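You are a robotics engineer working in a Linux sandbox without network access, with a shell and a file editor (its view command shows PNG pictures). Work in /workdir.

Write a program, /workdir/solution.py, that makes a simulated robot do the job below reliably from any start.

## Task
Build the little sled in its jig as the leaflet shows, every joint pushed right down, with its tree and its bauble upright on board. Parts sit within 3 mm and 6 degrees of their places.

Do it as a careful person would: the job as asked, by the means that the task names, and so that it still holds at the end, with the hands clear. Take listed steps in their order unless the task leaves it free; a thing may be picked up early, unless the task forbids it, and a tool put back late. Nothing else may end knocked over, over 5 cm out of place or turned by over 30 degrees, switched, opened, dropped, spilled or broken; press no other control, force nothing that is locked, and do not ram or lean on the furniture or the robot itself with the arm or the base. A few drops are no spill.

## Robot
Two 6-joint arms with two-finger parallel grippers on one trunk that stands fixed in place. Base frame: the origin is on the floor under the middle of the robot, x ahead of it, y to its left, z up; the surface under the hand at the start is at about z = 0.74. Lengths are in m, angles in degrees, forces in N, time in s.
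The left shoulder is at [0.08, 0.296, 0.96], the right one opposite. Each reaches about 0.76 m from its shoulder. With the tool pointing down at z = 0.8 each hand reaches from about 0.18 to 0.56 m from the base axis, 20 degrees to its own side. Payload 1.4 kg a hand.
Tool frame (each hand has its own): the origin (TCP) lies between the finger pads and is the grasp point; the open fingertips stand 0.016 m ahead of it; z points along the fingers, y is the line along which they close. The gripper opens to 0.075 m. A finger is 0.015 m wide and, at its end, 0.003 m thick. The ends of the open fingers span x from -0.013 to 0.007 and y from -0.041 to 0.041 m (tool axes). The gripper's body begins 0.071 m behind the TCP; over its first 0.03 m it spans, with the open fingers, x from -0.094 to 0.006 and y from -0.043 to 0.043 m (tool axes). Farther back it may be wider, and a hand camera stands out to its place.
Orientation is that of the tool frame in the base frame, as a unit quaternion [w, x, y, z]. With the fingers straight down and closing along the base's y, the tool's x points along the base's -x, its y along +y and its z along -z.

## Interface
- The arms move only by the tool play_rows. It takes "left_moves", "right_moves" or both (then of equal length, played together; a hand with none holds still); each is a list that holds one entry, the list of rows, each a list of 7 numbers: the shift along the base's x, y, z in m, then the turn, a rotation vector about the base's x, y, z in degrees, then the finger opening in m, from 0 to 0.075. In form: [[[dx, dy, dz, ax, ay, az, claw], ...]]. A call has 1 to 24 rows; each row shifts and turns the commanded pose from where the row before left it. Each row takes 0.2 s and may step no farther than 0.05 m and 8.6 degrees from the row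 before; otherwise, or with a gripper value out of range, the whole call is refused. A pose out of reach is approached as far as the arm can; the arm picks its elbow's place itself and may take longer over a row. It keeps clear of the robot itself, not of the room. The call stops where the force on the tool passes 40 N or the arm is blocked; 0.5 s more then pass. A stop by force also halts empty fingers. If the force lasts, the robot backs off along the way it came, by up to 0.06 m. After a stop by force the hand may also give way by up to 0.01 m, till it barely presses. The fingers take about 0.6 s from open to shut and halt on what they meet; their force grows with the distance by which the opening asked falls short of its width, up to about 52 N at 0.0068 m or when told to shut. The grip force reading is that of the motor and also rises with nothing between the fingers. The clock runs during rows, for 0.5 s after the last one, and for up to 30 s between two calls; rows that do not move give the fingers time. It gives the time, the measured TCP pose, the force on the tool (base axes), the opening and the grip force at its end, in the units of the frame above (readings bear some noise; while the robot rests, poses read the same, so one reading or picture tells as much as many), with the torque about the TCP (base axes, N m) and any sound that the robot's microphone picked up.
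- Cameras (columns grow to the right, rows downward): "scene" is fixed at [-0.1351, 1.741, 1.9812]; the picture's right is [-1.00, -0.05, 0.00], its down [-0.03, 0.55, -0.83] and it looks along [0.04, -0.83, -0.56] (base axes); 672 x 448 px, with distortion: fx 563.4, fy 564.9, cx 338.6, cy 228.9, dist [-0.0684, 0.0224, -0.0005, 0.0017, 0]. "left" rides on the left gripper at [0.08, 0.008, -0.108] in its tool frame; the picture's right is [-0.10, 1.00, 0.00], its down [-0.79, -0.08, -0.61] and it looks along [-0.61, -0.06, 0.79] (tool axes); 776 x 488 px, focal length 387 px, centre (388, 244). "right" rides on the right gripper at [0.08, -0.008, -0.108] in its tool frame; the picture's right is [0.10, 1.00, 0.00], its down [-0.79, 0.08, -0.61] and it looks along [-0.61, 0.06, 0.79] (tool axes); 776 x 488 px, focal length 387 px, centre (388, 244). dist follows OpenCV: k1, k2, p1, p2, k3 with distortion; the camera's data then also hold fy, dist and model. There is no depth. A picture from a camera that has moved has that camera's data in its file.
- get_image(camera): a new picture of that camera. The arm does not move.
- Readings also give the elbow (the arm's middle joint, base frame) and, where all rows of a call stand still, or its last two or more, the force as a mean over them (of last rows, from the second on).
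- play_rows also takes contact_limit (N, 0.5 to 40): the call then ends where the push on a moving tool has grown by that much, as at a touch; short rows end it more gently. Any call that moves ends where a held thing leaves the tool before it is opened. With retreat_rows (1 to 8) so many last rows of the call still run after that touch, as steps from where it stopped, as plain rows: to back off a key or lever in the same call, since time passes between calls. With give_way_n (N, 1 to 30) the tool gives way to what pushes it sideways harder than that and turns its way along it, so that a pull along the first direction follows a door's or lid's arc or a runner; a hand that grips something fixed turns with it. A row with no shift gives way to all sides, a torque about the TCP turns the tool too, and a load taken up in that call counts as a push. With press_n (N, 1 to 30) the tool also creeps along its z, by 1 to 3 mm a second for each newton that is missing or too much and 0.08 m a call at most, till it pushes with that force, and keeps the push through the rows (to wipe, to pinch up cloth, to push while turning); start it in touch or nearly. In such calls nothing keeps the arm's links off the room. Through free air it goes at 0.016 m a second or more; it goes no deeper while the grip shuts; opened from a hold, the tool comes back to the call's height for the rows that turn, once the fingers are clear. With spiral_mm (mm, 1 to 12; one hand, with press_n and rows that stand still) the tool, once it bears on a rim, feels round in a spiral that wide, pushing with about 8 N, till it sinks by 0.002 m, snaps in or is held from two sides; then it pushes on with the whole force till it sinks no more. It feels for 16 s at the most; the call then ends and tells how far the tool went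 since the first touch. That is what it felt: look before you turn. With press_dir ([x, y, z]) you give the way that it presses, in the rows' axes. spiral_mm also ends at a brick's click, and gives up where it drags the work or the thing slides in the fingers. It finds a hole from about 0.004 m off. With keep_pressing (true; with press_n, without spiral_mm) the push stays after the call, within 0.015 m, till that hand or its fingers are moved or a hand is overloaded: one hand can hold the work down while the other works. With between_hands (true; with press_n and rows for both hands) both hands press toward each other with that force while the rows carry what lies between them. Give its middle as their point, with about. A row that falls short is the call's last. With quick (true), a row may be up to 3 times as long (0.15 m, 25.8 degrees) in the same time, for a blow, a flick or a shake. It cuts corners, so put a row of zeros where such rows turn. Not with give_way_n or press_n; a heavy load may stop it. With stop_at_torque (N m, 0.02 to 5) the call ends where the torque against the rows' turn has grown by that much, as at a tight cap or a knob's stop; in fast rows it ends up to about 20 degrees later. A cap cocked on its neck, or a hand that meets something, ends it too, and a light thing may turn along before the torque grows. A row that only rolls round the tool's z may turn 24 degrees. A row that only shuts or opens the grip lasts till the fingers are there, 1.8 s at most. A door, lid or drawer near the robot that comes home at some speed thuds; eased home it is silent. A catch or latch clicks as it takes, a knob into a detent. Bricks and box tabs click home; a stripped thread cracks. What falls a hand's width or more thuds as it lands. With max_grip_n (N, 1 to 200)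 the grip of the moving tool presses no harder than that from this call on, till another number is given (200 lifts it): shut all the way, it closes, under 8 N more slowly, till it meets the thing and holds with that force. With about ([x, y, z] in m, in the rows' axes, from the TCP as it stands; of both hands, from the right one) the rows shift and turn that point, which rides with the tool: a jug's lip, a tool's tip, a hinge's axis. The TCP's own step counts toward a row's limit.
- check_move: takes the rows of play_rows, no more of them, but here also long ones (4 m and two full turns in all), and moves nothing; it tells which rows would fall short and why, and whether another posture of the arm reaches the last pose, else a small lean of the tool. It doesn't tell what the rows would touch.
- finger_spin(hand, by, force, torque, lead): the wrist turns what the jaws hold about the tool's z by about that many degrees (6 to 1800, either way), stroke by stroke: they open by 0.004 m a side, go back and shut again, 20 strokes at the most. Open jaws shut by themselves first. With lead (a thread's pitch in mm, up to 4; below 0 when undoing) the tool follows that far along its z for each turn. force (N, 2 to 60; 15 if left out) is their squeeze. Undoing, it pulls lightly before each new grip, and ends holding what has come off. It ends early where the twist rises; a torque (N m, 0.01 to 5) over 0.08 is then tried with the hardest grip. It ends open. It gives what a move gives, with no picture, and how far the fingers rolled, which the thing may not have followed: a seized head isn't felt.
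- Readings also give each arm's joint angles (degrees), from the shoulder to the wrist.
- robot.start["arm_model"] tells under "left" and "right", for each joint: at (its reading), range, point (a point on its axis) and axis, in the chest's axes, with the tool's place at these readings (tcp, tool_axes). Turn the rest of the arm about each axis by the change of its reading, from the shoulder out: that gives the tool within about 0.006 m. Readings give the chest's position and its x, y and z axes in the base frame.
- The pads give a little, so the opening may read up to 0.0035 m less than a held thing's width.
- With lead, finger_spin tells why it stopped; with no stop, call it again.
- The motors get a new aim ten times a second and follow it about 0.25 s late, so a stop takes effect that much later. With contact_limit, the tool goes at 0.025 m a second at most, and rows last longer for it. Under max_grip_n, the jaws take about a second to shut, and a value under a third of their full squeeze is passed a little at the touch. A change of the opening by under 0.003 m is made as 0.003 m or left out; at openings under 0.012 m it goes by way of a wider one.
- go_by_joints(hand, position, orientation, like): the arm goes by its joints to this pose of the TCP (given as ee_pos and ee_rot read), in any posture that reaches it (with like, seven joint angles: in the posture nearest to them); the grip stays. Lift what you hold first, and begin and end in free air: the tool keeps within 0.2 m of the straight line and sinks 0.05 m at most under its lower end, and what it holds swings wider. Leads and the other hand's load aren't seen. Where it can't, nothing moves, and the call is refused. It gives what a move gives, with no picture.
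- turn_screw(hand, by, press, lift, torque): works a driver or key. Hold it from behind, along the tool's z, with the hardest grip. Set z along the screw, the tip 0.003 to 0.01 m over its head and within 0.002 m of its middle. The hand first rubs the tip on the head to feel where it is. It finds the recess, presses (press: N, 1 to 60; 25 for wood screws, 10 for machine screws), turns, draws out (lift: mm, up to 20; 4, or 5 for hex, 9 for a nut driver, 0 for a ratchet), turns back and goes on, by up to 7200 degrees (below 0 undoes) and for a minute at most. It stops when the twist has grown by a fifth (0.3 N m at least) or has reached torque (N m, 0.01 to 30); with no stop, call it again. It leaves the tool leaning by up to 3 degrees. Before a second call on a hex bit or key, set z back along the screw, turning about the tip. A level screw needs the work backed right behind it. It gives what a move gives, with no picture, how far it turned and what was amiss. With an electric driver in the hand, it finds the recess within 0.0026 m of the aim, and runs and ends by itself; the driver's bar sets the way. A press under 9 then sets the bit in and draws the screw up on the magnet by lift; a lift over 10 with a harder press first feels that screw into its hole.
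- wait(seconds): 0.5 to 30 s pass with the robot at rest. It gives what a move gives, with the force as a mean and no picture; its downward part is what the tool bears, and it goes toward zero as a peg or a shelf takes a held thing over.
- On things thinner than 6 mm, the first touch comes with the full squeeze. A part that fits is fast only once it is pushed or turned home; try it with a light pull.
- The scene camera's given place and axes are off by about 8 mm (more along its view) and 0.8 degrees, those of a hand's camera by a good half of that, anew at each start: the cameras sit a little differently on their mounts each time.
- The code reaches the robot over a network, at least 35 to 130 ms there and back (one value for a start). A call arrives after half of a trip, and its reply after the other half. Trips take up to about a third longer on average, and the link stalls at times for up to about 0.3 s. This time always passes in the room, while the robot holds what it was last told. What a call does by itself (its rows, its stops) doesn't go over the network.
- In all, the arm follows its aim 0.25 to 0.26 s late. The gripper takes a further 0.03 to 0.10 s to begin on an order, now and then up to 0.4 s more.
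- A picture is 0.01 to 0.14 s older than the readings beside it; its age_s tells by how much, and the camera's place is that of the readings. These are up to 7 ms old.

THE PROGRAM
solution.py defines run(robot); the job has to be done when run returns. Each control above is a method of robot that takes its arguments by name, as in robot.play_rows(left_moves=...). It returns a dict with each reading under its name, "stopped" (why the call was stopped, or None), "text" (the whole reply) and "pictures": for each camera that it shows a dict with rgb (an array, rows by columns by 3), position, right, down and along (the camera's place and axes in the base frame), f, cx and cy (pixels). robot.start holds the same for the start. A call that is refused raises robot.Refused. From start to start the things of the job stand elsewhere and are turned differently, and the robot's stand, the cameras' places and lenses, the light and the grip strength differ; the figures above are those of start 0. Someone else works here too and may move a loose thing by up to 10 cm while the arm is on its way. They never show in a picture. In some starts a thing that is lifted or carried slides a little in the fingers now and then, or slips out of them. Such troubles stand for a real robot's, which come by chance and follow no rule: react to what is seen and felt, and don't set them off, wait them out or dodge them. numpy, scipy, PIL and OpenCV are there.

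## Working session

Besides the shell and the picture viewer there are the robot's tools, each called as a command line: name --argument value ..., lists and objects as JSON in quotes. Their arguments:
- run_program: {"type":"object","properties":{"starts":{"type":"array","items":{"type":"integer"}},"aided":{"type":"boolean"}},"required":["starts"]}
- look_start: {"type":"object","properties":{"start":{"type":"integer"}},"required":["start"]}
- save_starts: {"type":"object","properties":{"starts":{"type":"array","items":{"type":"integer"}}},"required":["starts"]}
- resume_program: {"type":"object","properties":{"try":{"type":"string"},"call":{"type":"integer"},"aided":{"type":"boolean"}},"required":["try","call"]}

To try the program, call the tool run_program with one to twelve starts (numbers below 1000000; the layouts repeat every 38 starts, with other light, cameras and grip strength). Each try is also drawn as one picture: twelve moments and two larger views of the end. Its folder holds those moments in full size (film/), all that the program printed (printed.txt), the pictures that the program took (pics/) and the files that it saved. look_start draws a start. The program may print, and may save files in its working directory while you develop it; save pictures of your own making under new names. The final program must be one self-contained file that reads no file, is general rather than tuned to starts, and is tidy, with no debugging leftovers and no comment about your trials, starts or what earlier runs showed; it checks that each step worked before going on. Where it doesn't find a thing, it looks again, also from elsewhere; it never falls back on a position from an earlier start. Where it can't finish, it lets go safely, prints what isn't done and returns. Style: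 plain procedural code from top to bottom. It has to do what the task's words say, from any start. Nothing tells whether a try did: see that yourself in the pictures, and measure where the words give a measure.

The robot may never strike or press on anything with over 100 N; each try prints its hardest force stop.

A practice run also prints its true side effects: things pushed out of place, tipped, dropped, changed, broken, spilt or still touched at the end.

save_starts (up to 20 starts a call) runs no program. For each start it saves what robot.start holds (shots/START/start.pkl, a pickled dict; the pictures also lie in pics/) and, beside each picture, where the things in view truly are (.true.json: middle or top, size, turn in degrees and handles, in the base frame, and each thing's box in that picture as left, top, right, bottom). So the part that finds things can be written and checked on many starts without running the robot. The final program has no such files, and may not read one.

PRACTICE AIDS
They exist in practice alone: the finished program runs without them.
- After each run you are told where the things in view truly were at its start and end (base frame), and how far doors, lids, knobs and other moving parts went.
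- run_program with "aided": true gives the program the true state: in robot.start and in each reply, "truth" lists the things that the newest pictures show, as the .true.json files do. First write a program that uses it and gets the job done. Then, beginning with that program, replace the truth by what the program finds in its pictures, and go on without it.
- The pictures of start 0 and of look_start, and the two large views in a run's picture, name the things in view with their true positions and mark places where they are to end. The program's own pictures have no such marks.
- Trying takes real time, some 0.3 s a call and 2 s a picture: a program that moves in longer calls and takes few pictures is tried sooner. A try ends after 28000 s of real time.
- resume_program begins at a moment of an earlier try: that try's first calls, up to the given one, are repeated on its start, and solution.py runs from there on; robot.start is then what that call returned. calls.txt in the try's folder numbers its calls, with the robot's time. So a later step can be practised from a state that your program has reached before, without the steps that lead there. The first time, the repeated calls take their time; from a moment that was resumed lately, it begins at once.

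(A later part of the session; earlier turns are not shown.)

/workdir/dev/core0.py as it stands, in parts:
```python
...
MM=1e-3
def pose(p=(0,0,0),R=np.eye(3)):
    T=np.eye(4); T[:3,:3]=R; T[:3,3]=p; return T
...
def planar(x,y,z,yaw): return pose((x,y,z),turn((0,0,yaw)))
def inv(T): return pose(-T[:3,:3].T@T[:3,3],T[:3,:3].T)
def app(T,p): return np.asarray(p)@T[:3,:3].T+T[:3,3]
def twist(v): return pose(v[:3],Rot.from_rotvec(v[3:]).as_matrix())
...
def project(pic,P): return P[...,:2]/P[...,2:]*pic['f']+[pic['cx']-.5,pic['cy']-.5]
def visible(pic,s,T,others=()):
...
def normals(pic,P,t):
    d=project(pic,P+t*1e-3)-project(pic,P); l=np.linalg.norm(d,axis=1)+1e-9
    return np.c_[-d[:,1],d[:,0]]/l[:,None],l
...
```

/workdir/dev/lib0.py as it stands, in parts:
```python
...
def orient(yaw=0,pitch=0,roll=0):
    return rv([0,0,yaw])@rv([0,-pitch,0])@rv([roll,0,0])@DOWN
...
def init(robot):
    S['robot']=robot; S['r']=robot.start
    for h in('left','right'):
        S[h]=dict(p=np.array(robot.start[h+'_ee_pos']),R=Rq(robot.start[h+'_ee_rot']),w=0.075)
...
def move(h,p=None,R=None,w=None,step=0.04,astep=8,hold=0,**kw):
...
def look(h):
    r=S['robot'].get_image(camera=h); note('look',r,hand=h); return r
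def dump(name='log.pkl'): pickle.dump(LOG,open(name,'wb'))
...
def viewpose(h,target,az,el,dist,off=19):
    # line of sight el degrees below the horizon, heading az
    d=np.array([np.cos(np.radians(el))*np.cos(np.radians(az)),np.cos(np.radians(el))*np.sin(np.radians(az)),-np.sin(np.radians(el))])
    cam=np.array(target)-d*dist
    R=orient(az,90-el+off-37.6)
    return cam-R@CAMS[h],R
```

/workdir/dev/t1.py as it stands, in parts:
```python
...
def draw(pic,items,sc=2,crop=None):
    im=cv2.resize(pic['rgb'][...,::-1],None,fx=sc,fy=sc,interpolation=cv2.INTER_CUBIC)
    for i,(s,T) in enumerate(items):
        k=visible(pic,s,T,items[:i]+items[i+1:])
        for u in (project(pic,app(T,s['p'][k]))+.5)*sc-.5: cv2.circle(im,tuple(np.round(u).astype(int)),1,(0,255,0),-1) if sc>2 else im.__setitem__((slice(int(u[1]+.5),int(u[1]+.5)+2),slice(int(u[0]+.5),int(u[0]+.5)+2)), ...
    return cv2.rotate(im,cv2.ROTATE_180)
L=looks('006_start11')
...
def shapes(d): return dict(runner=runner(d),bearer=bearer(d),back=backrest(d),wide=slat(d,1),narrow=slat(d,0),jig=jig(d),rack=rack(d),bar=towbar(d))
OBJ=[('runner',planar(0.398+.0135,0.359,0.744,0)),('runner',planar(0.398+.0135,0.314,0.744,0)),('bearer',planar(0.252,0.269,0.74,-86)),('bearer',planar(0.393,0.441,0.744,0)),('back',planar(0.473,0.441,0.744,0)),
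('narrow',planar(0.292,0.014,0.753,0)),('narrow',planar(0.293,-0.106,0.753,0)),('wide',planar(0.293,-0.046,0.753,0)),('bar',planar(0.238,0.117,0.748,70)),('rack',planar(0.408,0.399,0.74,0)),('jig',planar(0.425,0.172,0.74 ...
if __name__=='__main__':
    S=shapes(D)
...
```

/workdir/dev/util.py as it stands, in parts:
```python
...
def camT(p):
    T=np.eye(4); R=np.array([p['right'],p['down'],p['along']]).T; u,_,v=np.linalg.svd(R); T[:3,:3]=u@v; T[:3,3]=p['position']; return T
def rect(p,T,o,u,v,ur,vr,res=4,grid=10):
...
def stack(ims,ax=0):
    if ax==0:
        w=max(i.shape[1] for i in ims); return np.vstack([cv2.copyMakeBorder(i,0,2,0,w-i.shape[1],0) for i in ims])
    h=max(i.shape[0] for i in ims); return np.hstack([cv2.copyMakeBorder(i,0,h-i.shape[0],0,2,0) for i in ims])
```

View /workdir/pics/m1.png

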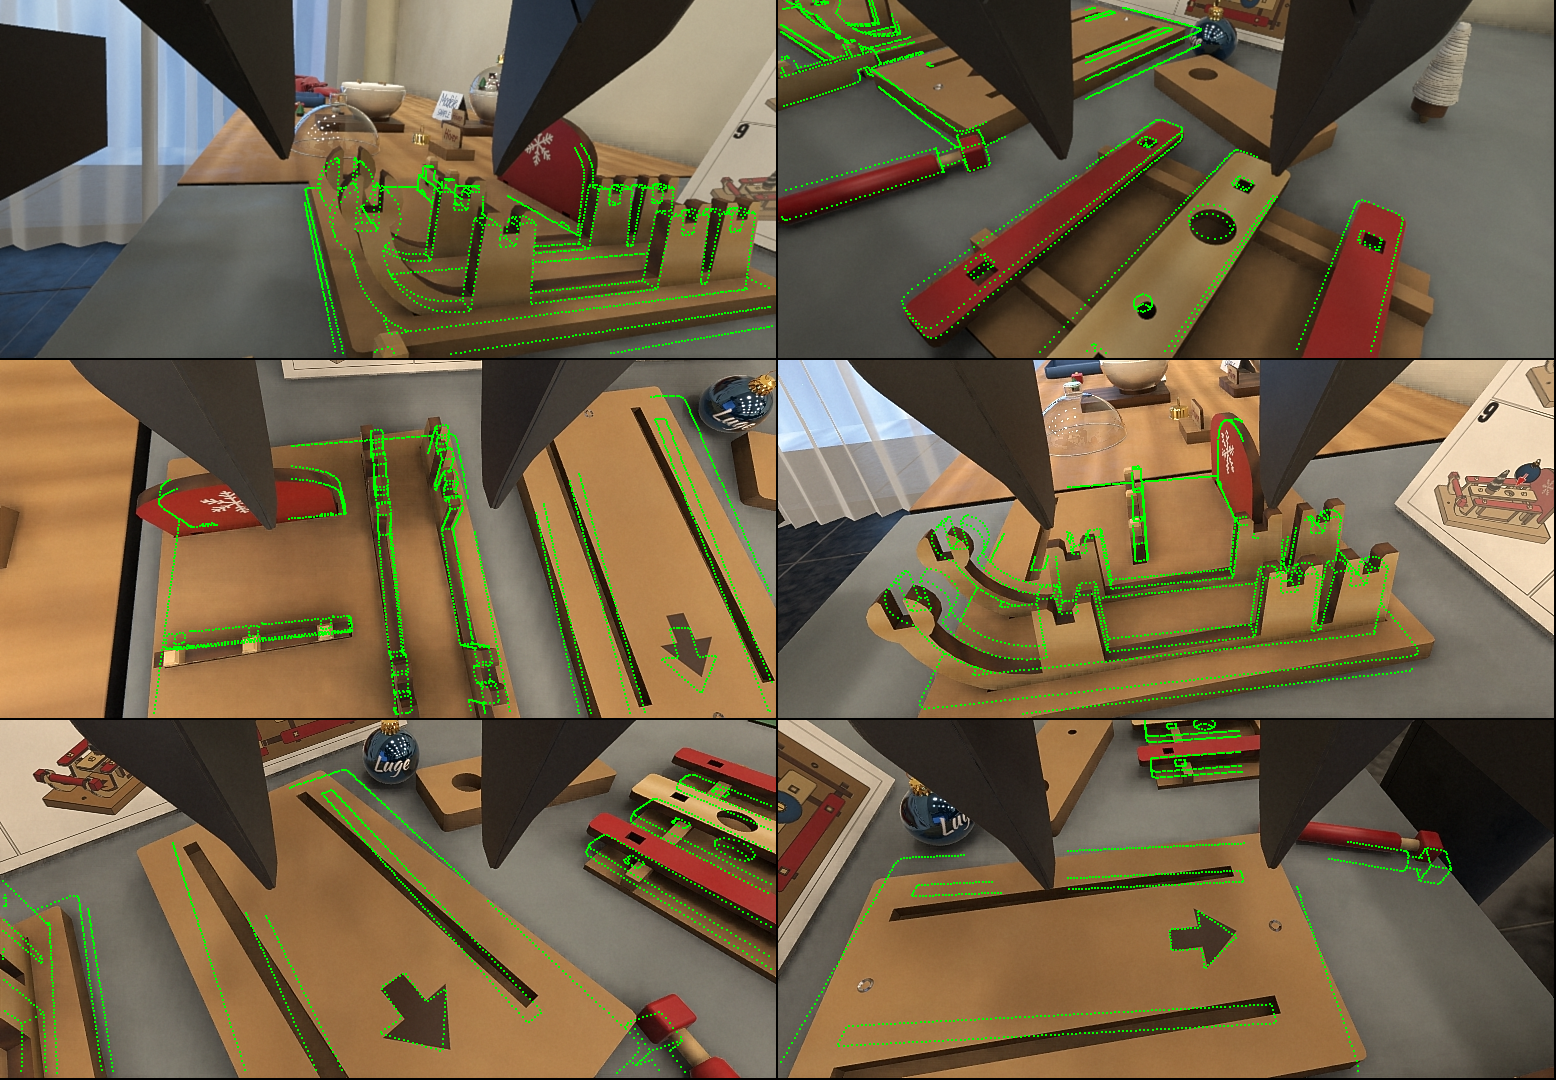

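```bash
cd /workdir; cat >> dev/core0.py <<'E'
def edge_peaks(pic,uv,n,reach,keep=5):
    s=np.arange(-reach-1,reach+1.1,0.5); t=np.c_[n[:,1],-n[:,0]]; prof=0
    for a in(-1.5,0,1.5):
        q=(uv[:,None]+a*t[:,None]+s[:,None]*n[:,None]).astype(np.float32)
        prof=prof+cv2.remap(pic['img'],q[...,0],q[...,1],cv2.INTER_LINEAR,borderMode=cv2.BORDER_REPLICATE)/3
    g=np.linalg.norm(prof[:,2:]-prof[:,:-2],axis=2); s=s[2:-2]
    a,b,c=g[:,:-2],g[:,1:-1],g[:,2:]
    sc=((b>=c)&(b>a))*b
    j=np.argsort(-sc,1)[:,:keep]; i=np.arange(len(j))[:,None]
    off=s[j]+0.25*((a-c)/np.minimum(a-2*b+c,-1e-9))[i,j].clip(-1,1)
    return off,np.clip((sc[i,j]-0.008)/0.03,0,1)
def pixel_jac(pic,P,n):
    g=np.c_[n,-np.sum(n*P[:,:2],1)/P[:,2]]*(pic['f']/P[:,2:]); return g
def soft(off,sc,pred,sig):
    w=sc*np.exp(-0.5*((off-pred[:,None])/sig)**2); W=w.sum(1)
    return (w*off).sum(1)/(W+1e-12),W/(W+0.15)
E
cat > dev/ba.py <<'E'
from t1 import *
import scipy.sparse as sp
def ba(L,OBJ,D,free,reach,sigs,tie=False,objsig=0.001,fixobj=False):
    S=shapes(D); dS={}
    for f in free:
        S2=shapes({**D,f:D[f]+1e-4})
        dS[f]={n:(S2[n]['p']-S[n]['p'])/1e-4 for n in S if np.abs(S2[n]['p']-S[n]['p']).max()>0}
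    nc=2 if tie else len(L); n0=6*nc; n1=n0+3*len(OBJ); N=n1+len(free); Js=[];O=[];SC=[];who=[]
    for c,l in enumerate(L):
        pic=l['pic']; items=[(S[n],inv(l['T'])@T) for n,T in OBJ]
        for i,(s,T) in enumerate(items):
            k=visible(pic,s,T,items[:i]+items[i+1:])
            if len(k)<10: continue
            P=app(T,s['p'][k]); n,ln=normals(pic,P,s['t'][k]@T[:3,:3].T); m=ln>0.5; k,P,n=k[m],P[m],n[m]
            if len(k)<10: continue
            off,sc=edge_peaks(pic,project(pic,P),n,reach); g=pixel_jac(pic,P,n); J=np.zeros((len(k),N))
            cc=6*((l['hand']=='right') if tie else c); J[:,cc:cc+3]=-g; J[:,cc+3:cc+6]=-np.cross(P,g)
            go=g@T[:3,:3]; J[:,n0+3*i:n0+3*i+2]=go[:,:2]; J[:,n0+3*i+2]=np.cross(s['p'][k],go)[:,2]
            for j,f in enumerate(free):
                if OBJ[i][0] in dS[f]: J[:,n1+j]=np.sum(go*dS[f][OBJ[i][0]][k],1)
            Js.append(sp.csr_matrix(J));O.append(off);SC.append(sc);who+=[(c,i)]*len(k)
    J=sp.vstack(Js).tocsr();O=np.vstack(O);SC=np.vstack(SC); x=np.zeros(N)
    pr=np.r_[np.tile([.003]*3+[.01]*3,nc),np.tile([objsig,objsig,objsig*10],len(OBJ)),np.ones(len(free))*1.]
    for sig in sigs:
        t,w=soft(O,SC,J@x,sig); H=(J.T@sp.diags(w/sig**2/10)@J).toarray()+np.diag(pr**-2.); x=np.linalg.solve(H,J.T@(w*t)/sig**2/10)
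    for c,l in enumerate(L):
        cc=6*((l['hand']=='right') if tie else c); l['T']=l['T']@twist(x[cc:cc+6])
    for i,(n,T) in enumerate(OBJ): v=x[n0+3*i:n0+3*i+3]; OBJ[i]=(n,T@twist([v[0],v[1],0,0,0,v[2]]))
    for j,f in enumerate(free): D[f]+=x[n1+j]
    who=np.array(who); r=t-J@x
    return w.mean(),np.sqrt((w*r*r).sum()/w.sum()),[round(w[who[:,0]==c].mean(),2) if (who[:,0]==c).any() else 0 for c in range(len(L))]
if __name__=='__main__':
    for r,s in((30,[14,12,10]),(25,[10,8,8,7]),(20,[7,6,6,5]),(15,[5,5,4,4])): print(ba(L,OBJ,D,[],r,s,True,0.0005)[:2])
    for r,s in((15,[6,5,5,4]),(12,[4,4,3,3]),(10,[3,3,3,3])): print(ba(L,OBJ,D,[],r,s,False,0.001)[:2])
    F=[k for k in D if k not in('rkx',)]
    for r,s in((10,[4,4,3,3]),(10,[3,3,3,3]),(10,[3,3,2,2]),(8,[2,2,2,2]),(6,[2,1.5,1.5,1.5]),(5,[1.5,1,1,1]),(4,[1,1,1,1])): o=ba(L,OBJ,D,F,r,s); print(o[:2])
    print(o[2]); print({k:round(float(v),2) for k,v in D.items()})
    for n,T in OBJ: print(n,T[:3,3].round(4),np.degrees(np.arctan2(T[1,0],T[0,0])).round(2))
    pickle.dump(([l['T'] for l in L],OBJ,D),open('/workdir/dev/ba1.pkl','wb'))
    S=shapes(D)
    ims=[draw(L[i]['pic'],[(S[n],inv(L[i]['T'])@T) for n,T in OBJ],1)[130:] for i in(1,9,13,17,21,23)]
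    cv2.imwrite('/workdir/pics/m1.png',stack([stack(ims[i:i+2],1) for i in(0,2,4)]))
E
cd dev; time python3 ba.py
```

```text
(np.float64(0.8995886685996776), np.float64(5.035884277455494))
(np.float64(0.8925487906529983), np.float64(3.5269100757214624))
(np.float64(0.8728779450712069), np.float64(2.687666021743294))
(np.float64(0.8550554780866156), np.float64(2.254853296126934))
(np.float64(0.8790293822400329), np.float64(1.6535456113856826))
(np.float64(0.8753732955314063), np.float64(1.2648148482119665))
(np.float64(0.8773494630381693), np.float64(1.224149783077613))
(np.float64(0.8828704881015661), np.float64(0.9867332136102106))
(np.float64(0.8841265219326097), np.float64(0.94157272805205))
(np.float64(0.8628754270809132), np.float64(0.687046143316039))
(np.float64(0.8647577170731915), np.float64(0.6453023044868277))
(np.float64(0.8522865217221908), np.float64(0.5215786904749671))
(np.float64(0.8275138389185464), np.float64(0.40419666748062016))
(np.float64(0.8274440406901395), np.float64(0.3899835575507206))
[np.float64(0.82), np.float64(0.83), np.float64(0.82), np.float64(0.83), np.float64(0.83), np.float64(0.82), np.float64(0.69), np.float64(0.8), np.float64(0.81), np.float64(0.83), np.float64(0.8), np.float64(0.83), np.float64(0.82), np.float64(0.86), np.float64(0.85), np.float64(0.8), np.float64(0.85), np.float64(0.84), np.float64(0.84), np.float64(0.82), np.float64(0.83), np.float64(0.84), np.float64(0.84), np.float64(0.72), np.float64(0.82)]
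{'post': 52.48, 'back': 89.45, 'fork': -115.27, 'rail': 12.03, 'top': 50.04, 'notch': 40.12, 'nw': 8.37, 'ch': 2.13, 'pb': 15.34, 'pt': 12.39, 'fr': 12.48, 'fz': 56.0, 'fw': 8.58, 'fb': 52.01, 'bend': -65.13, 'gauge': 40.2, 'bh': 22.0, 'bn': 9.72, 'peg': 42.05, 'pegw': 8.12, 'bs': 49.77, 'bk': 9.78, 'tree': -27.86, 'treer': 3.19, 'ball': 20.07, 'ballr': 10.35, 'hole': 8.29, 'sr': 4.37, 'jh': 15.97, 'jx0': -132.49, 'jx1': 122.78, 'jw': 68.27, 'sx0': -101.16, 'sx1': 102.39, 'sw': 8.16, 'sd': 10.0, 'a0': -92.42, 'a1': -72.48, 'a2': -56.47, 'aw': 17.38, 'asw': 6.01, 'rk1': -85.01, 'rk2': -39.94, 'rkx': -10.0, 'rby': 41.93, 'rb0': 65.25, 'rb1': -14.98, 'rb2': -85.0, 'rsw': 9.31, 'rsl': 111.49, 'railx': 39.0, 'slaty': 60.0, 'neck': 3.9, 'bar': 6.6, 'n0': 33.63}
runner [0.4103 0.3581 0.744 ] -0.15
runner [0.4101 0.3131 0.744 ] -0.16
bearer [0.2513 0.2689 0.74  ] -86.57
bearer [0.3932 0.4401 0.744 ] -0.12
back [0.4732 0.4399 0.744 ] -0.19
narrow [0.2916 0.0129 0.753 ] 0.26
narrow [ 0.2919 -0.1068  0.753 ] 0.17
wide [ 0.2919 -0.047   0.753 ] 0.24
bar [0.2371 0.1167 0.748 ] 70.1
rack [0.4081 0.3981 0.74  ] -0.15
jig [0.4261 0.1792 0.74  ] -0.15
real	0m28.050s
user	0m27.863s
sys	0m0.384s
```

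View /workdir/pics/m1.png

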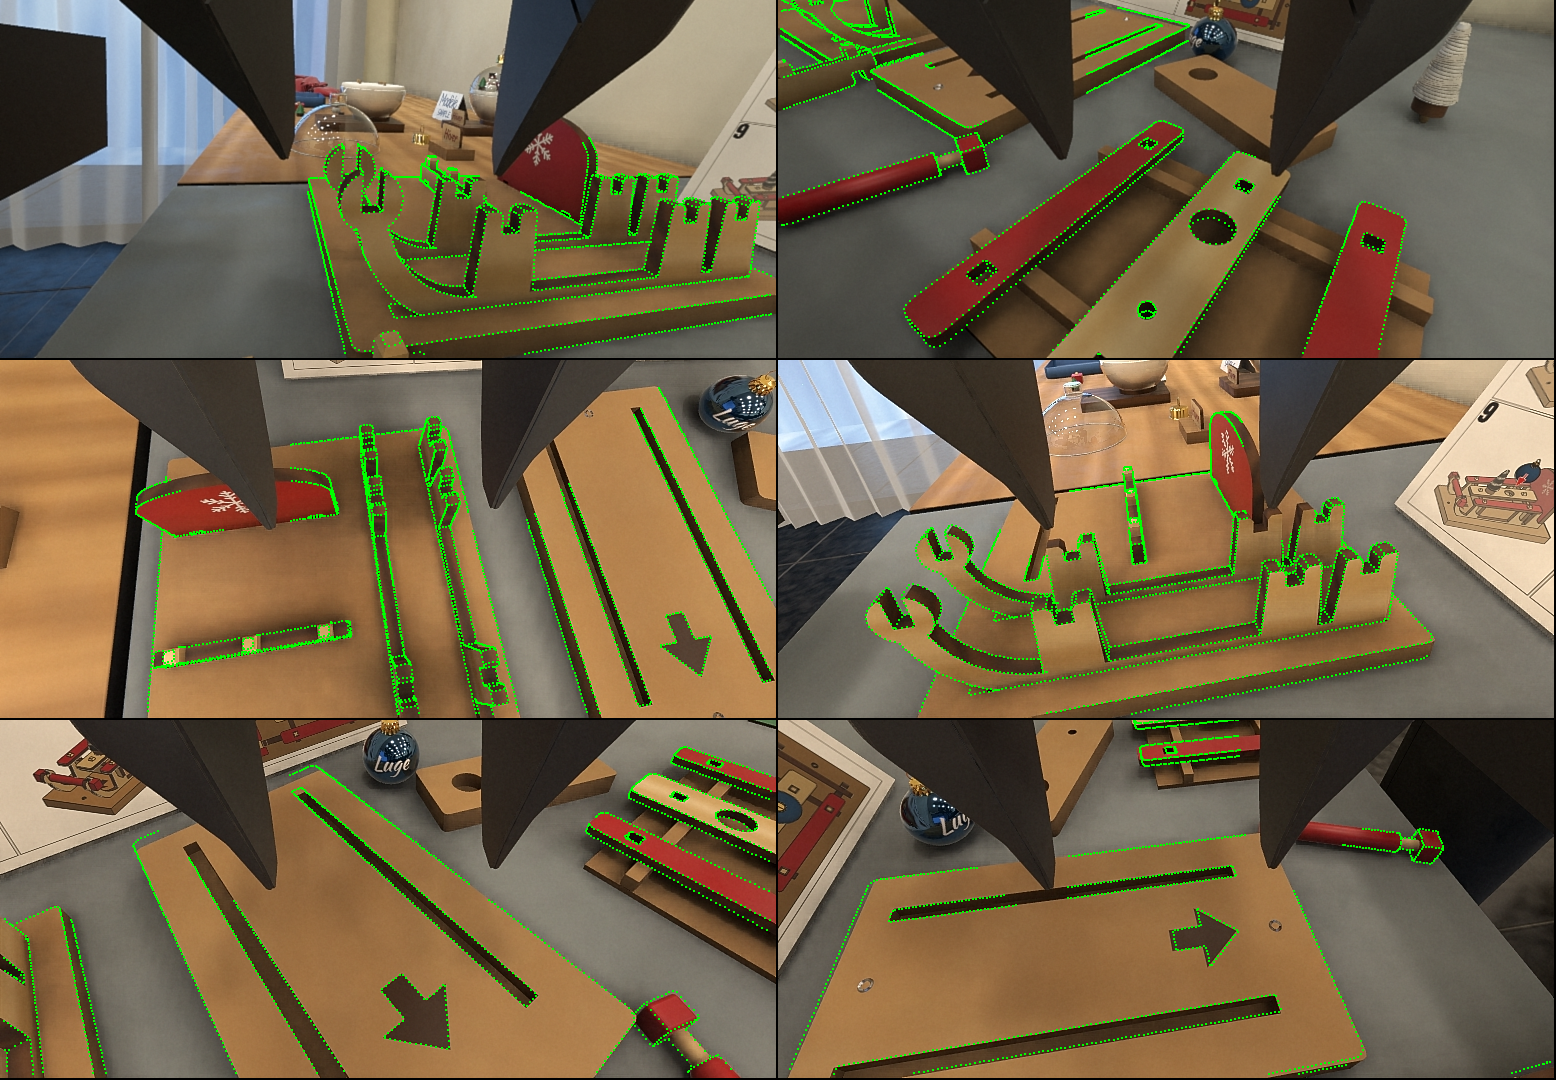

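```bash
cd /workdir/dev; cat > t2.py <<'E'
from ba import *
import shapes0
Ts,OBJ,D=pickle.load(open('/workdir/dev/ba1.pkl','rb'))
for l,T in zip(L,Ts): l['T']=T
F=[k for k in D if k not in('rkx',)]
for r,s in((12,[5,4,4,3,3]),(10,[3,3,2,2]),(6,[2,1.5,1.5,1.5]),(5,[1.5,1,1,1]),(4,[1,1,.7,.7])): o=ba(L,OBJ,D,F,r,s); print(o[:2])
print(np.array(o[2])); print({k:round(float(v),2) for k,v in D.items()})
pickle.dump(([l['T'] for l in L],OBJ,D),open('/workdir/dev/ba2.pkl','wb'))
S=shapes(D)
def r(i,oi,o,u,v,ur,vr,res):
    n,T=OBJ[oi]; o=np.array(o)*MM; im=rect(L[i]['pic'],inv(T)@L[i]['T'],o,u,v,ur,vr,res)
    p=S[n]['p']-o; m=np.abs(p@np.cross(u,v))<2e-4
    for a,b in zip(p[m]@u*1000,p[m]@v*1000): cv2.circle(im,(int(round((a-ur[0])*res)),int(round((vr[1]-b)*res))),1,(0,255,0),-1)
    return im
X,Y,Z=np.eye(3)
ims=[stack([r(18,1,(0,-4,0),X,Z,(-135,-30),(-2,75),7),r(19,1,(0,-4,0),X,Z,(25,115),(-2,75),7)],1),
stack([r(3,2,(-4,0,0),-Y,Z,(-62,62),(-5,40),6),r(2,8,(0,0,0),-Y,X,(-62,62),(-20,20),5)],1),
stack([r(22,10,(0,0,16),X,Y,(-145,135),(-80,80),2.5),r(21,10,(0,0,16),X,Y,(-145,135),(-80,80),2.5)],1)]
cv2.imwrite('/workdir/pics/m1.png',stack(ims))
for l in L:
    T0=camT(l['pic']); Ttool=pose(l['read'][l['hand']+'_ee_pos'],Rot.from_quat(np.roll(l['read'][l['hand']+'_ee_rot'],-1)).as_matrix())
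    E=inv(Ttool)@l['T']@inv(T0)@Ttool
    print(l['hand'],np.array(l['read'][l['hand']+'_joint angles'])[[0,1,3,4,5,6]],(E[:3,3]*1000).round(1),np.degrees(Rot.from_matrix(E[:3,:3]).as_rotvec()).round(2))
E
python3 t2.py
```

```text
(np.float64(0.885258868543604), np.float64(0.8942445019234883))
(np.float64(0.8660529949202683), np.float64(0.6400878293000156))
(np.float64(0.854119483353907), np.float64(0.5148464766076436))
(np.float64(0.8314082017121451), np.float64(0.39912047090348873))
(np.float64(0.8058242790689593), np.float64(0.32864280937850554))
[0.8  0.8  0.79 0.81 0.82 0.79 0.62 0.78 0.8  0.81 0.79 0.81 0.8  0.84
 0.84 0.8  0.84 0.81 0.81 0.79 0.8  0.83 0.83 0.65 0.78]
{'post': 52.48, 'back': 89.45, 'fork': -115.32, 'rail': 12.03, 'top': 50.0, 'notch': 40.08, 'nw': 8.37, 'ch': 2.13, 'pb': 15.51, 'pt': 12.4, 'fr': 12.47, 'fz': 56.01, 'fw': 8.52, 'fb': 52.0, 'bend': -65.17, 'gauge': 40.13, 'bh': 22.0, 'bn': 9.77, 'peg': 42.03, 'pegw': 8.12, 'bs': 49.69, 'bk': 9.85, 'tree': -27.84, 'treer': 3.19, 'ball': 20.06, 'ballr': 10.34, 'hole': 8.31, 'sr': 4.47, 'jh': 15.98, 'jx0': -131.48, 'jx1': 122.58, 'jw': 68.2, 'sx0': -100.28, 'sx1': 96.89, 'sw': 8.17, 'sd': 10.0, 'a0': -91.5, 'a1': -71.48, 'a2': -55.48, 'aw': 17.45, 'asw': 6.01, 'rk1': -85.0, 'rk2': -39.96, 'rkx': -10.0, 'rby': 41.97, 'rb0': 65.14, 'rb1': -15.0, 'rb2': -84.98, 'rsw': 9.44, 'rsl': 111.73, 'railx': 39.0, 'slaty': 60.0, 'neck': 3.89, 'bar': 6.59, 'n0': 33.62}
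right [62.3 40.9 83.   9.7 84.6 -5. ] [1.9 1.8 1.1] [0.15 0.85 0.07]
right [68.1 61.6 53.9 18.1 88.5 -1.3] [4.3 1.7 2.6] [ 0.16  1.07 -0.01]
right [68.  41.3 90.2 27.  89.2 -1.8] [0.8 2.  2. ] [0.14 0.8  0.29]
right [ 69.6  57.   67.3  16.1  76.9 -15.4] [3.2 2.1 2.8] [0.13 1.08 0.2 ]
right [36.2 49.4 68.2 75.7 80.4 34.8] [-4.2  0.3  2.6] [-0.57 -0.47  0.63]
right [ 51.   25.8 111.2  33.7  83.1 -38.3] [-2.1  2.4  1.6] [0.08 0.56 0.49]
right [ 24.   28.3 116.6 -11.4  92.7   2.7] [ 4.2  7.1 -4.1] [-1.53  0.31 -0.44]
right [38.8 44.8 88.5  0.3 85.6 -4.1] [ 1.   1.8 -1.3] [-0.01  0.5   0.19]
right [39.6 57.7 54.7 55.7 91.7  9.2] [-0.1  1.7  1.6] [-0.13  0.3   0.35]
right [ 49.7  19.5 121.5  18.8  96.8  18.5] [-1.2  0.8  0.5] [-0.07  0.13  0.47]
left [-20.5  24.1 110.4  15.7  79.6 -17.8] [-0.6 -3.6 10.5] [0.2  1.16 2.88]
left [-27.3  11.3 137.6  -2.4  74.4 -22.3] [-1.6 -4.9 10.9] [0.48 1.13 2.77]
left [-17.3  48.7  71.7  67.4  92.3 -16.9] [-5.3 -3.1  8.9] [0.13 0.72 3.38]
left [-7.9 48.8 58.1 86.2 91.9 -7.9] [-5.7 -2.3  8.3] [-0.21  0.73  3.52]
left [ -4.3  30.9 102.4  54.9  90.7  -4.4] [-5.6 -1.5  8.2] [-0.31  0.66  3.37]
left [-3.2 51.8 62.1 64.2 89.9 -3.3] [-3.2 -1.6  9.6] [-0.22  1.2   3.42]
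left [ -5.   -2.4 142.2  13.8  92.2   4.4] [-1.7 -2.1  9.7] [-0.21  1.08  3.52]
left [  6.9  22.8 105.4  55.  116.3  97.6] [-2.9 -0.9  8.2] [-0.77 -0.36  3.76]
left [  7.   11.  128.5  44.6 121.1  98.2] [-2.9 -1.3  8.1] [-0.6  -0.32  3.75]
left [  4.5  38.9  86.3  57.2 121.1  95.3] [-0.6 -0.3  7.4] [-0.69 -0.28  4.06]
left [ -22.5   17.5  118.9   56.6   61.2 -116. ] [-5.7  1.1  9.9] [ 0.73 -0.04  3.23]
left [ 22.1  21.8 112.   34.8  88.3  -7.8] [-2.6 -0.2  9.4] [-0.68  1.44  3.68]
left [16.1 43.6 74.1 75.1 86.6 15.2] [-5.6 -0.7  8.9] [-1.13  0.55  3.43]
left [ 23.1  19.9 110.2  47.2  84.1 -66.9] [-2.2  2.2  4.2] [0.49 2.42 3.2 ]
left [ 59.3  18.5 120.   43.8  92.1 -40.9] [ 0.1  2.1 10.2] [0.09 2.28 3.52]
```

View /workdir/pics/m1.png

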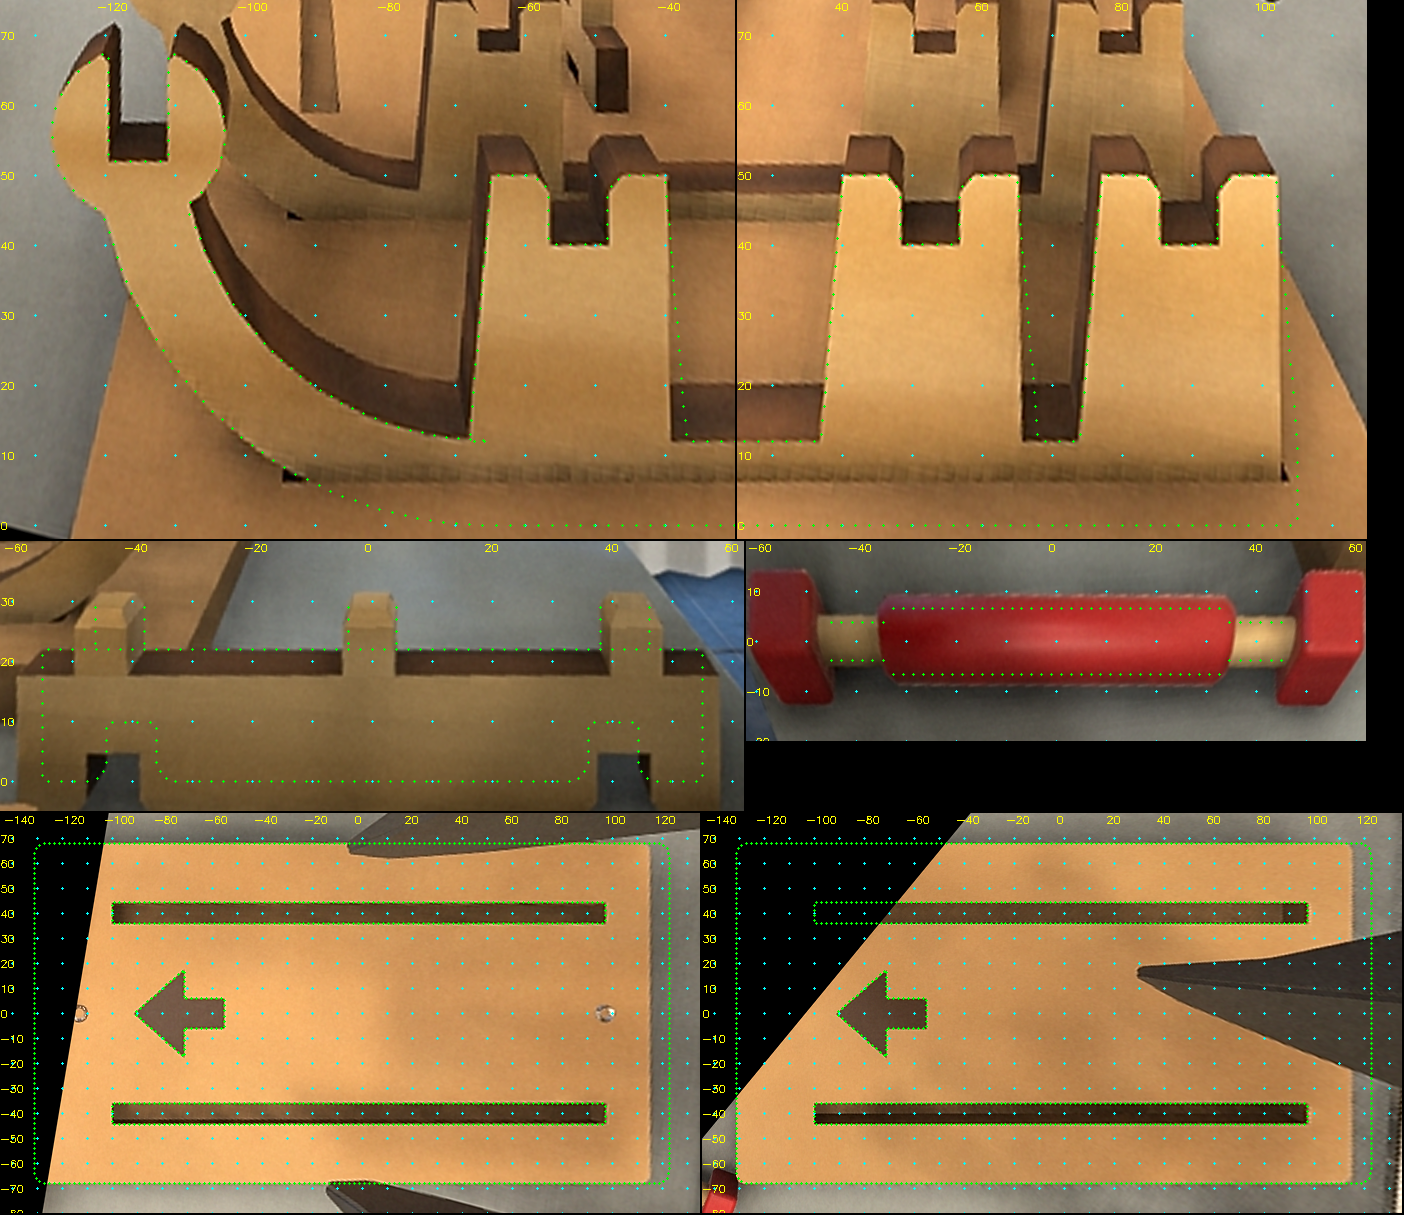

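```bash
cd /workdir/dev; cat > t3.py <<'E'
from ba import *
Ts,OBJ,D=pickle.load(open('/workdir/dev/ba2.pkl','rb'))
for l,T in zip(L,Ts): l['T']=T
X,Y,Z=np.eye(3)
def r(i,T,o,u,v,ur,vr,res): return rect(L[i]['pic'],inv(T)@L[i]['T'],np.array(o)*MM,u,v,ur,vr,res)
def facing(i,p):
    d=np.array(p)-L[i]['T'][:3,3]; return planar(*p,np.degrees(np.arctan2(d[1],d[0])))
ims=[stack([r(3,OBJ[2][1],(4,0,0),Y,Z,(-60,10),(-5,40),8),r(21,OBJ[10][1],(0,-44.1,0),X,Z,(-10,60),(-5,25),6),r(22,OBJ[10][1],(96.9,0,0),Y,Z,(20,60),(-5,25),6)],1),
stack([r(6,facing(6,(0.5115,-0.1158,0.74)),(0,0,0),-Y,Z,(-30,30),(-5,90),5),r(9,facing(9,(0.5115,-0.1158,0.74)),(0,0,0),-Y,Z,(-30,30),(-15,90),5),r(7,facing(7,(0.5105,0.0642,0.74)),(0,0,0),-Y,Z,(-35,35),(-5,80),5),
r(8,planar(0.4375,0.0042,0.756,-21),(0,0,0),X,Y,(-40,40),(-80,80),3),r(4,OBJ[7][1],(0,0,0),X,Y,(-80,80),(-95,95),2.5)],1)]
cv2.imwrite('/workdir/pics/m1.png',stack(ims))
print(inv(OBJ[9][1])@OBJ[10][1], inv(OBJ[9][1])@OBJ[0][1],inv(OBJ[9][1])@OBJ[4][1])
import json
for s in range(38):
    th=json.load(open(f'/workdir/shots/{s}/pics/000_scene.true.json'))['things']
    b=[t for t in th if t['name']=='backrest'][0]; J=planar(*b['centre'][:2],0.74,b['yaw']+90)@planar(-0.0529,-0.261,0,0)
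    p=app(J,[0.0895,0,0]); print(s,J[:2,3].round(3),b['yaw']+90,'rear dist L %.3f R %.3f'%(np.hypot(p[0]-.06,p[1]-.3),np.hypot(p[0]-.06,p[1]+.3)),end=' | ' if s%2==0 else '\n')
E
python3 t3.py
```

```text
[[ 9.99999961e-01 -2.77801964e-04  0.00000000e+00  1.75335493e-02]
 [ 2.77801964e-04  9.99999961e-01  0.00000000e+00 -2.18730217e-01]
 [ 0.00000000e+00  0.00000000e+00  1.00000000e+00  0.00000000e+00]
 [ 0.00000000e+00  0.00000000e+00  0.00000000e+00  1.00000000e+00]] [[ 9.99999996e-01  9.19751830e-05  0.00000000e+00  2.32832889e-03]
 [-9.19751830e-05  9.99999996e-01  0.00000000e+00 -3.99654926e-02]
 [ 0.00000000e+00  0.00000000e+00  1.00000000e+00  4.00000000e-03]
 [ 0.00000000e+00  0.00000000e+00  0.00000000e+00  1.00000000e+00]] [[ 9.99999959e-01  2.86575024e-04  0.00000000e+00  6.49752239e-02]
 [-2.86575024e-04  9.99999959e-01  0.00000000e+00  4.19805848e-02]
 [ 0.00000000e+00  0.00000000e+00  1.00000000e+00  4.00000000e-03]
 [ 0.00000000e+00  0.00000000e+00  0.00000000e+00  1.00000000e+00]]
0 [0.485 0.113] 3.0 rear dist L 0.546 R 0.662 | 1 [0.391 0.069] 5.0 rear dist L 0.476 R 0.565
2 [0.444 0.1  ] 1.0 rear dist L 0.513 R 0.621 | 3 [0.468 0.048] -4.0 rear dist L 0.560 R 0.604
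4 [0.536 0.068] 8.0 rear dist L 0.606 R 0.681 | 5 [0.525 0.055] -5.0 rear dist L 0.609 R 0.653
6 [0.377 0.046] 0.0 rear dist L 0.479 R 0.534 | 7 [0.531 0.114] 9.0 rear dist L 0.585 R 0.704
8 [0.409 0.116] 0.0 rear dist L 0.476 R 0.605 | 9 [0.417 0.074] -4.0 rear dist L 0.503 R 0.579
10 [0.416 0.052] -7.0 rear dist L 0.514 R 0.561 | 11 [0.42 0.18] 0.0 rear dist L 0.465 R 0.658
12 [0.478 0.054] -10.0 rear dist L 0.569 R 0.609 | 13 [0.419 0.092] -1.0 rear dist L 0.495 R 0.594
14 [0.587 0.055] 3.0 rear dist L 0.662 R 0.713 | 15 [0.479 0.047] 1.0 rear dist L 0.567 R 0.616
16 [0.475 0.13 ] 2.0 rear dist L 0.531 R 0.665 | 17 [0.53  0.069] 9.0 rear dist L 0.599 R 0.677
18 [0.455 0.073] -4.0 rear dist L 0.537 R 0.608 | 19 [0.396 0.153] 10.0 rear dist L 0.444 R 0.632
20 [0.443 0.128] 1.0 rear dist L 0.502 R 0.638 | 21 [0.427 0.093] 5.0 rear dist L 0.498 R 0.608
22 [0.481 0.082] 0.0 rear dist L 0.555 R 0.638 | 23 [0.382 0.094] -4.0 rear dist L 0.463 R 0.565
24 [0.49  0.067] -1.0 rear dist L 0.570 R 0.635 | 25 [0.447 0.1  ] 4.0 rear dist L 0.515 R 0.626
26 [0.46  0.151] 7.0 rear dist L 0.508 R 0.673 | 27 [0.429 0.065] 6.0 rear dist L 0.510 R 0.591
28 [0.459 0.066] 0.0 rear dist L 0.542 R 0.610 | 29 [0.492 0.172] 0.0 rear dist L 0.537 R 0.703
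30 [0.444 0.067] 2.0 rear dist L 0.526 R 0.601 | 31 [ 0.437 -0.272] -54.0 rear dist L 0.774 R 0.432
32 [0.449 0.054] -3.0 rear dist L 0.540 R 0.592 | 33 [0.427 0.172] 1.0 rear dist L 0.473 R 0.658
34 [0.459 0.066] 0.0 rear dist L 0.542 R 0.610 | 35 [0.495 0.054] 3.0 rear dist L 0.577 R 0.635
36 [0.492 0.116] 1.0 rear dist L 0.552 R 0.668 | 37 [0.415 0.117] 3.0 rear dist L 0.479 R 0.612
```

View /workdir/pics/m1.png

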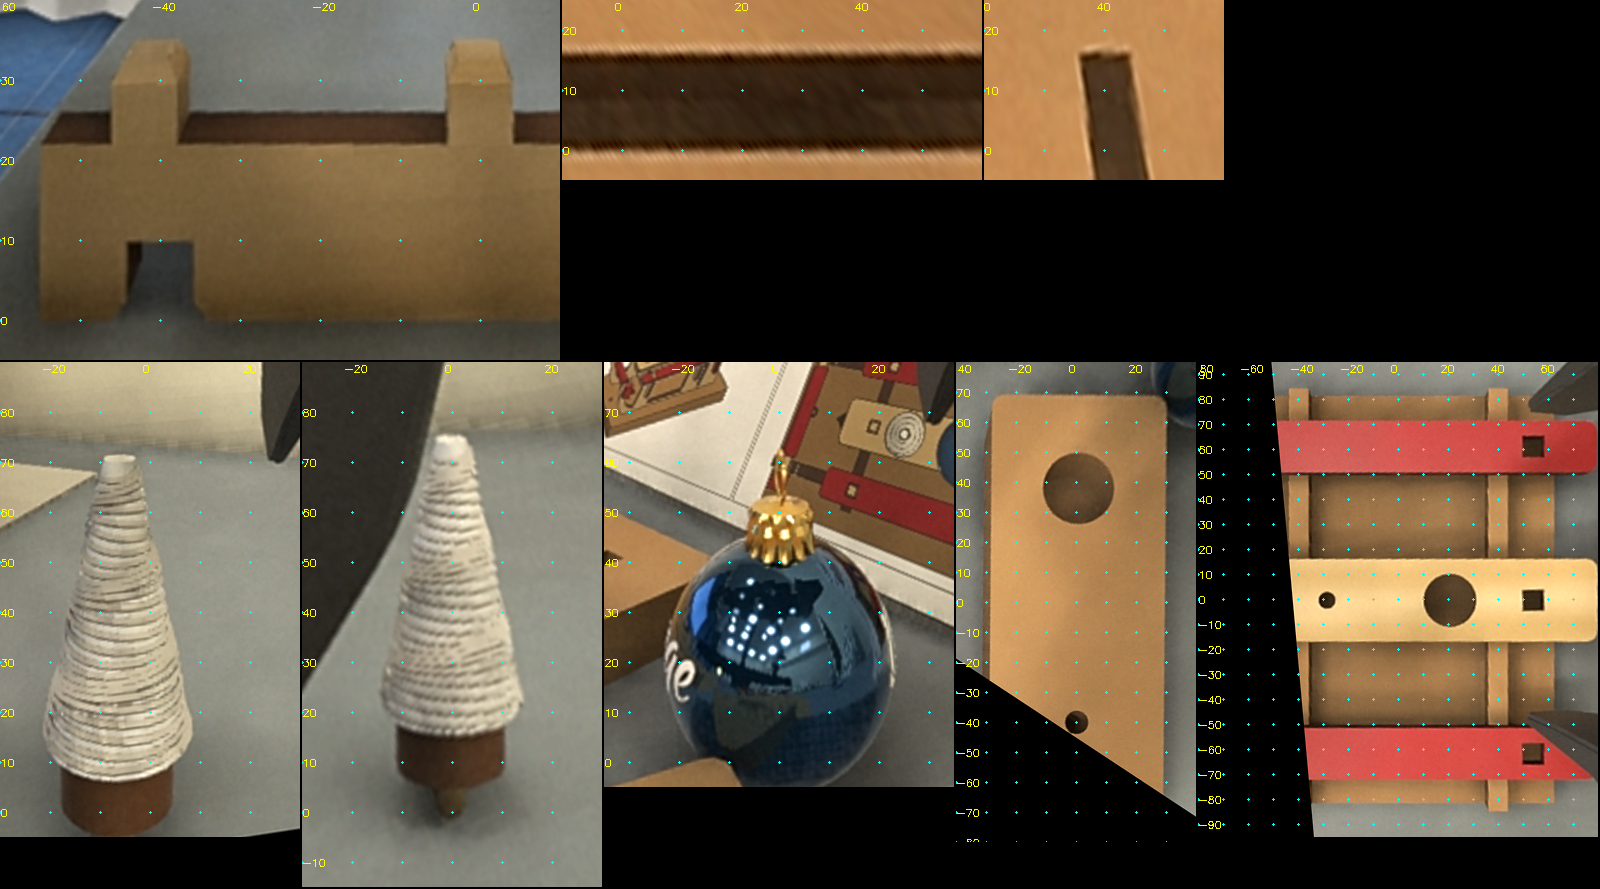

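```bash
cd /workdir; cat dev/kin.py dev/lib0.py > solution.py; cat >> solution.py <<'E'
def run(robot):
    init(robot)
    move('right',[0.35,-0.3,1.0],orient(0,50))
    move('left',[0.40,0.3,1.05],orient(0,65))
    for w in (0.075,0.05,0.025,0.008,0.0):
        move('left',w=w,hold=4); look('left')
        move('right',w=w,hold=4); look('right')
    move('right',w=0.075,hold=3)
    move('left',[0.38,0.2,0.89],orient(0,0),w=0.075)
    move('right',*viewpose('right',(0.38,0.2,0.98),80,5,0.36,0),hold=1); look('right')
    move('left',w=0.0,hold=4); look('right')
    move('left',None,orient(90,0),hold=1); look('right')
    move('left',None,orient(-90,0),hold=1); look('right')
    move('left',w=0.075,hold=4); look('right')
    move('right',*viewpose('right',(0.38,0.2,0.91),80,5,0.24,19),hold=1); look('right')
    move('left',w=0.0,hold=4); look('right')
    move('left',None,orient(-10,0),hold=1); look('right')
    dump()
E
```

```text
(no output)
```

run_program --starts '[2]'

```text
start 2: the program ran to its end; ended at 53 s after 40 calls; force stops 0; side effects: none; picture: runs/007_start2/film.png
truly, at the start (base frame, m): sled runner middle [0.418, 0.279, 0.778], turned -89.0 degrees; sled runner middle [0.419, 0.234, 0.778], turned -89.0 degrees; cross bearer middle [0.263, 0.197, 0.756], turned -107.0 degrees; cross bearer middle [0.412, 0.361, 0.76], turned -89.0 degrees; backrest middle [0.492, 0.362, 0.784], turned -89.0 degrees; narrow slat middle [0.338, -0.03, 0.756], turned -98.0 degrees; narrow slat middle [0.322, -0.149, 0.756], turned -98.0 degrees; wide slat middle [0.33, -0.09, 0.756], turned -98.0 degrees; tow bar middle [0.597, 0.296, 0.748], turned -85.0 degrees; small bauble middle [0.55, -0.118, 0.772], turned 165.0 degrees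; mini yarn tree middle [0.48, -0.195, 0.777], turned 122.0 degrees; green mailer left front ear middle [0.305, -0.413, 0.741], turned to -0.0 degrees (shut 90.0, open 0.0); green mailer left outer wall middle [0.375, -0.395, 0.741], turned to -0.0 degrees (shut 90.0, open 0.0); green mailer left wall top middle [0.375, -0.36, 0.741], turned to -0.0 degrees (shut 90.0, open 0.0); green mailer left inner wall middle [0.375, -0.326, 0.741], turned to -0.0 degrees (shut 90.0, open 0.0); green mailer front wall middle [0.303, -0.53, 0.741], turned to -0.0 degrees (shut 90.0, open 0.0)
truly, at the end (base frame, m): sled runner middle [0.418, 0.279, 0.778], turned -89.0 degrees; sled runner middle [0.419, 0.234, 0.778], turned -89.0 degrees; cross bearer middle [0.263, 0.197, 0.756], turned -107.0 degrees; cross bearer middle [0.412, 0.361, 0.76], turned -89.0 degrees; backrest middle [0.492, 0.362, 0.784], turned -89.0 degrees; narrow slat middle [0.338, -0.03, 0.756], turned -98.0 degrees; narrow slat middle [0.322, -0.149, 0.756], turned -98.0 degrees; wide slat middle [0.33, -0.09, 0.756], turned -98.0 degrees; tow bar middle [0.597, 0.296, 0.748], turned -85.0 degrees; small bauble middle [0.55, -0.118, 0.772], turned 165.0 degrees; mini yarn tree middle [0.48, -0.195, 0.777], turned 122.0 degrees; slotted rack middle [0.428, 0.319, 0.745], turned -89.0 degrees; slat rest middle [0.33, -0.09, 0.746], turned -98.0 degrees; ornament rack middle [0.506, -0.027, 0.748], turned -71.0 degrees; leaflet middle [0.741, 0.081, 0.873], turned -91.0 degrees; name board middle [0.537, 0.59, 0.763], turned -90.0 degrees
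truly, parts that move: green mailer left front ear turns from 90 (shut) to 0 (open) degrees: -0 at the start, -0 to -0 on the way, -0 at the end; green mailer left outer wall turns from 90 (shut) to 0 (open) degrees: -0 at the start, -0 to -0 on the way, -0 at the end; green mailer left wall top turns from 90 (shut) to 0 (open) degrees: -0 at the start, -0 to -0 on the way, -0 at the end; green mailer left inner wall turns from 90 (shut) to 0 (open) degrees: -0 at the start, -0 to -0 on the way, -0 at the end; green mailer front wall turns from 90 (shut) to 0 (open) degrees: -0 at the start, -0 to -0 on the way, -0 at the end; green mailer left back ear turns from 90 (shut) to 0 (open) degrees: 0 at the start, 0 to 0 on the way, 0 at the end
right cmd [ 0.35 -0.3   1.  ] err [ 0.1 -0.6  0.4] [0.21 0.1  0.1 ] F [1.3, -1.2, -0.1] w 0.075 0.1 t 2.0 None
left cmd [0.4  0.3  1.05] err [ 2.  -0.4  0.6] [-0.12  0.07  0.19] F [1.8, 0.0, 1.7] w 0.075 0.1 t 4.5 None
left cmd [0.4  0.3  1.05] err [ 2.  -0.4  0.5] [-0.03  0.07  0.25] F [0.2, -0.4, -0.3] w 0.075 0.0 t 6.2 None
right cmd [ 0.35 -0.3   1.  ] err [ 0.  -0.1  0.3] [0.16 0.1  0.2 ] F [0.1, -0.1, 0.7] w 0.075 0.1 t 8.0 None
left cmd [0.4  0.3  1.05] err [ 1.6 -0.8 -0.3] [-0.03  0.16  0.25] F [0.6, 0.0, 0.8] w 0.05 0.0 t 10.1 None
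right cmd [ 0.35 -0.3   1.  ] err [ 0.1 -0.1  0.4] [0.21 0.1  0.1 ] F [0.2, 0.3, -0.5] w 0.05 0.0 t 12.1 None
left cmd [0.4  0.3  1.05] err [ 1.6 -0.3 -0.4] [-0.09  0.16  0.35] F [0.4, -0.5, -0.4] w 0.025 0.1 t 14.2 None
right cmd [ 0.35 -0.3   1.  ] err [ 0.1 -0.2  0.4] [0.21 0.1  0.1 ] F [-0.3, -0.1, 0.2] w 0.025 0.0 t 16.2 None
left cmd [0.4  0.3  1.05] err [ 1.4 -0.3  0.1] [-0.03  0.07  0.25] F [0.9, -0.3, 0.3] w 0.008 0.0 t 18.2 None
right cmd [ 0.35 -0.3   1.  ] err [ 0.2 -0.2  0.4] [0.21 0.1  0.1 ] F [0.5, -0.1, 0.4] w 0.008 0.0 t 20.3 None
left cmd [0.4  0.3  1.05] err [ 1.4 -0.5  0.1] [-0.03  0.07  0.25] F [0.1, 0.1, -0.6] w 0.0 38.6 t 22.3 None
right cmd [ 0.35 -0.3   1.  ] err [ 0.2 -0.2  0.5] [0.21 0.1  0.1 ] F [-0.5, -0.5, 0.0] w 0.0 38.6 t 24.1 None
right cmd [ 0.35 -0.3   1.  ] err [0.2 0.1 0.5] [0.21 0.1  0.1 ] F [-0.1, -0.1, -0.1] w 0.0747 0.1 t 26.5 None
left cmd [0.38 0.2  0.89] err [-0.5  2.2 -0.4] [0.11 0.   0.  ] F [-2.9, 1.0, -0.3] w 0.0747 0.0 t 29.0 None
right cmd [ 0.3331 -0.0202  0.9972] err [ 1.3 -2.5  0.8] [-0.   -0.2  -0.46] F [-1.5, -0.3, 0.8] w 0.0747 0.0 t 32.1 None
left cmd [0.38 0.2  0.89] err [ 1.2  1.  -0.6] [ 0.23 -0.11  0.  ] F [0.8, 1.1, -0.2] w 0.0 36.3 t 34.3 None
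left cmd [0.38 0.2  0.89] err [ 0.1 -0.5 -0.2] [0.08 0.08 0.  ] F [1.1, 0.0, -0.4] w 0.0 36.2 t 37.8 None
left cmd [0.38 0.2  0.89] err [ 1.2  1.2 -1.2] [-0.08  0.08 -0.  ] F [0.5, -0.4, -0.3] w 0.0 36.4 t 43.4 None
left cmd [0.38 0.2  0.89] err [ 0.4  1.6 -0.6] [0.08 0.24 0.08] F [-1.0, 0.0, -1.0] w 0.075 0.1 t 45.6 None
right cmd [0.3534 0.0949 0.961 ] err [ 2.3 -5.9  3. ] [-0.27  0.16 -0.58] F [-3.9, -5.7, 0.3] w 0.0747 0.1 t 47.5 None
left cmd [0.38 0.2  0.89] err [ 1.2  2.7 -0.6] [ 0.65 -0.16 -0.32] F [-0.5, 0.2, -0.1] w 0.0 37.3 t 49.9 None
left cmd [0.38 0.2  0.89] err [-0.2  0.   0.5] [-0.22  0.13 -0.44] F [0.1, -0.5, 0.2] w 0.0 37.4 t 53.0 None
```

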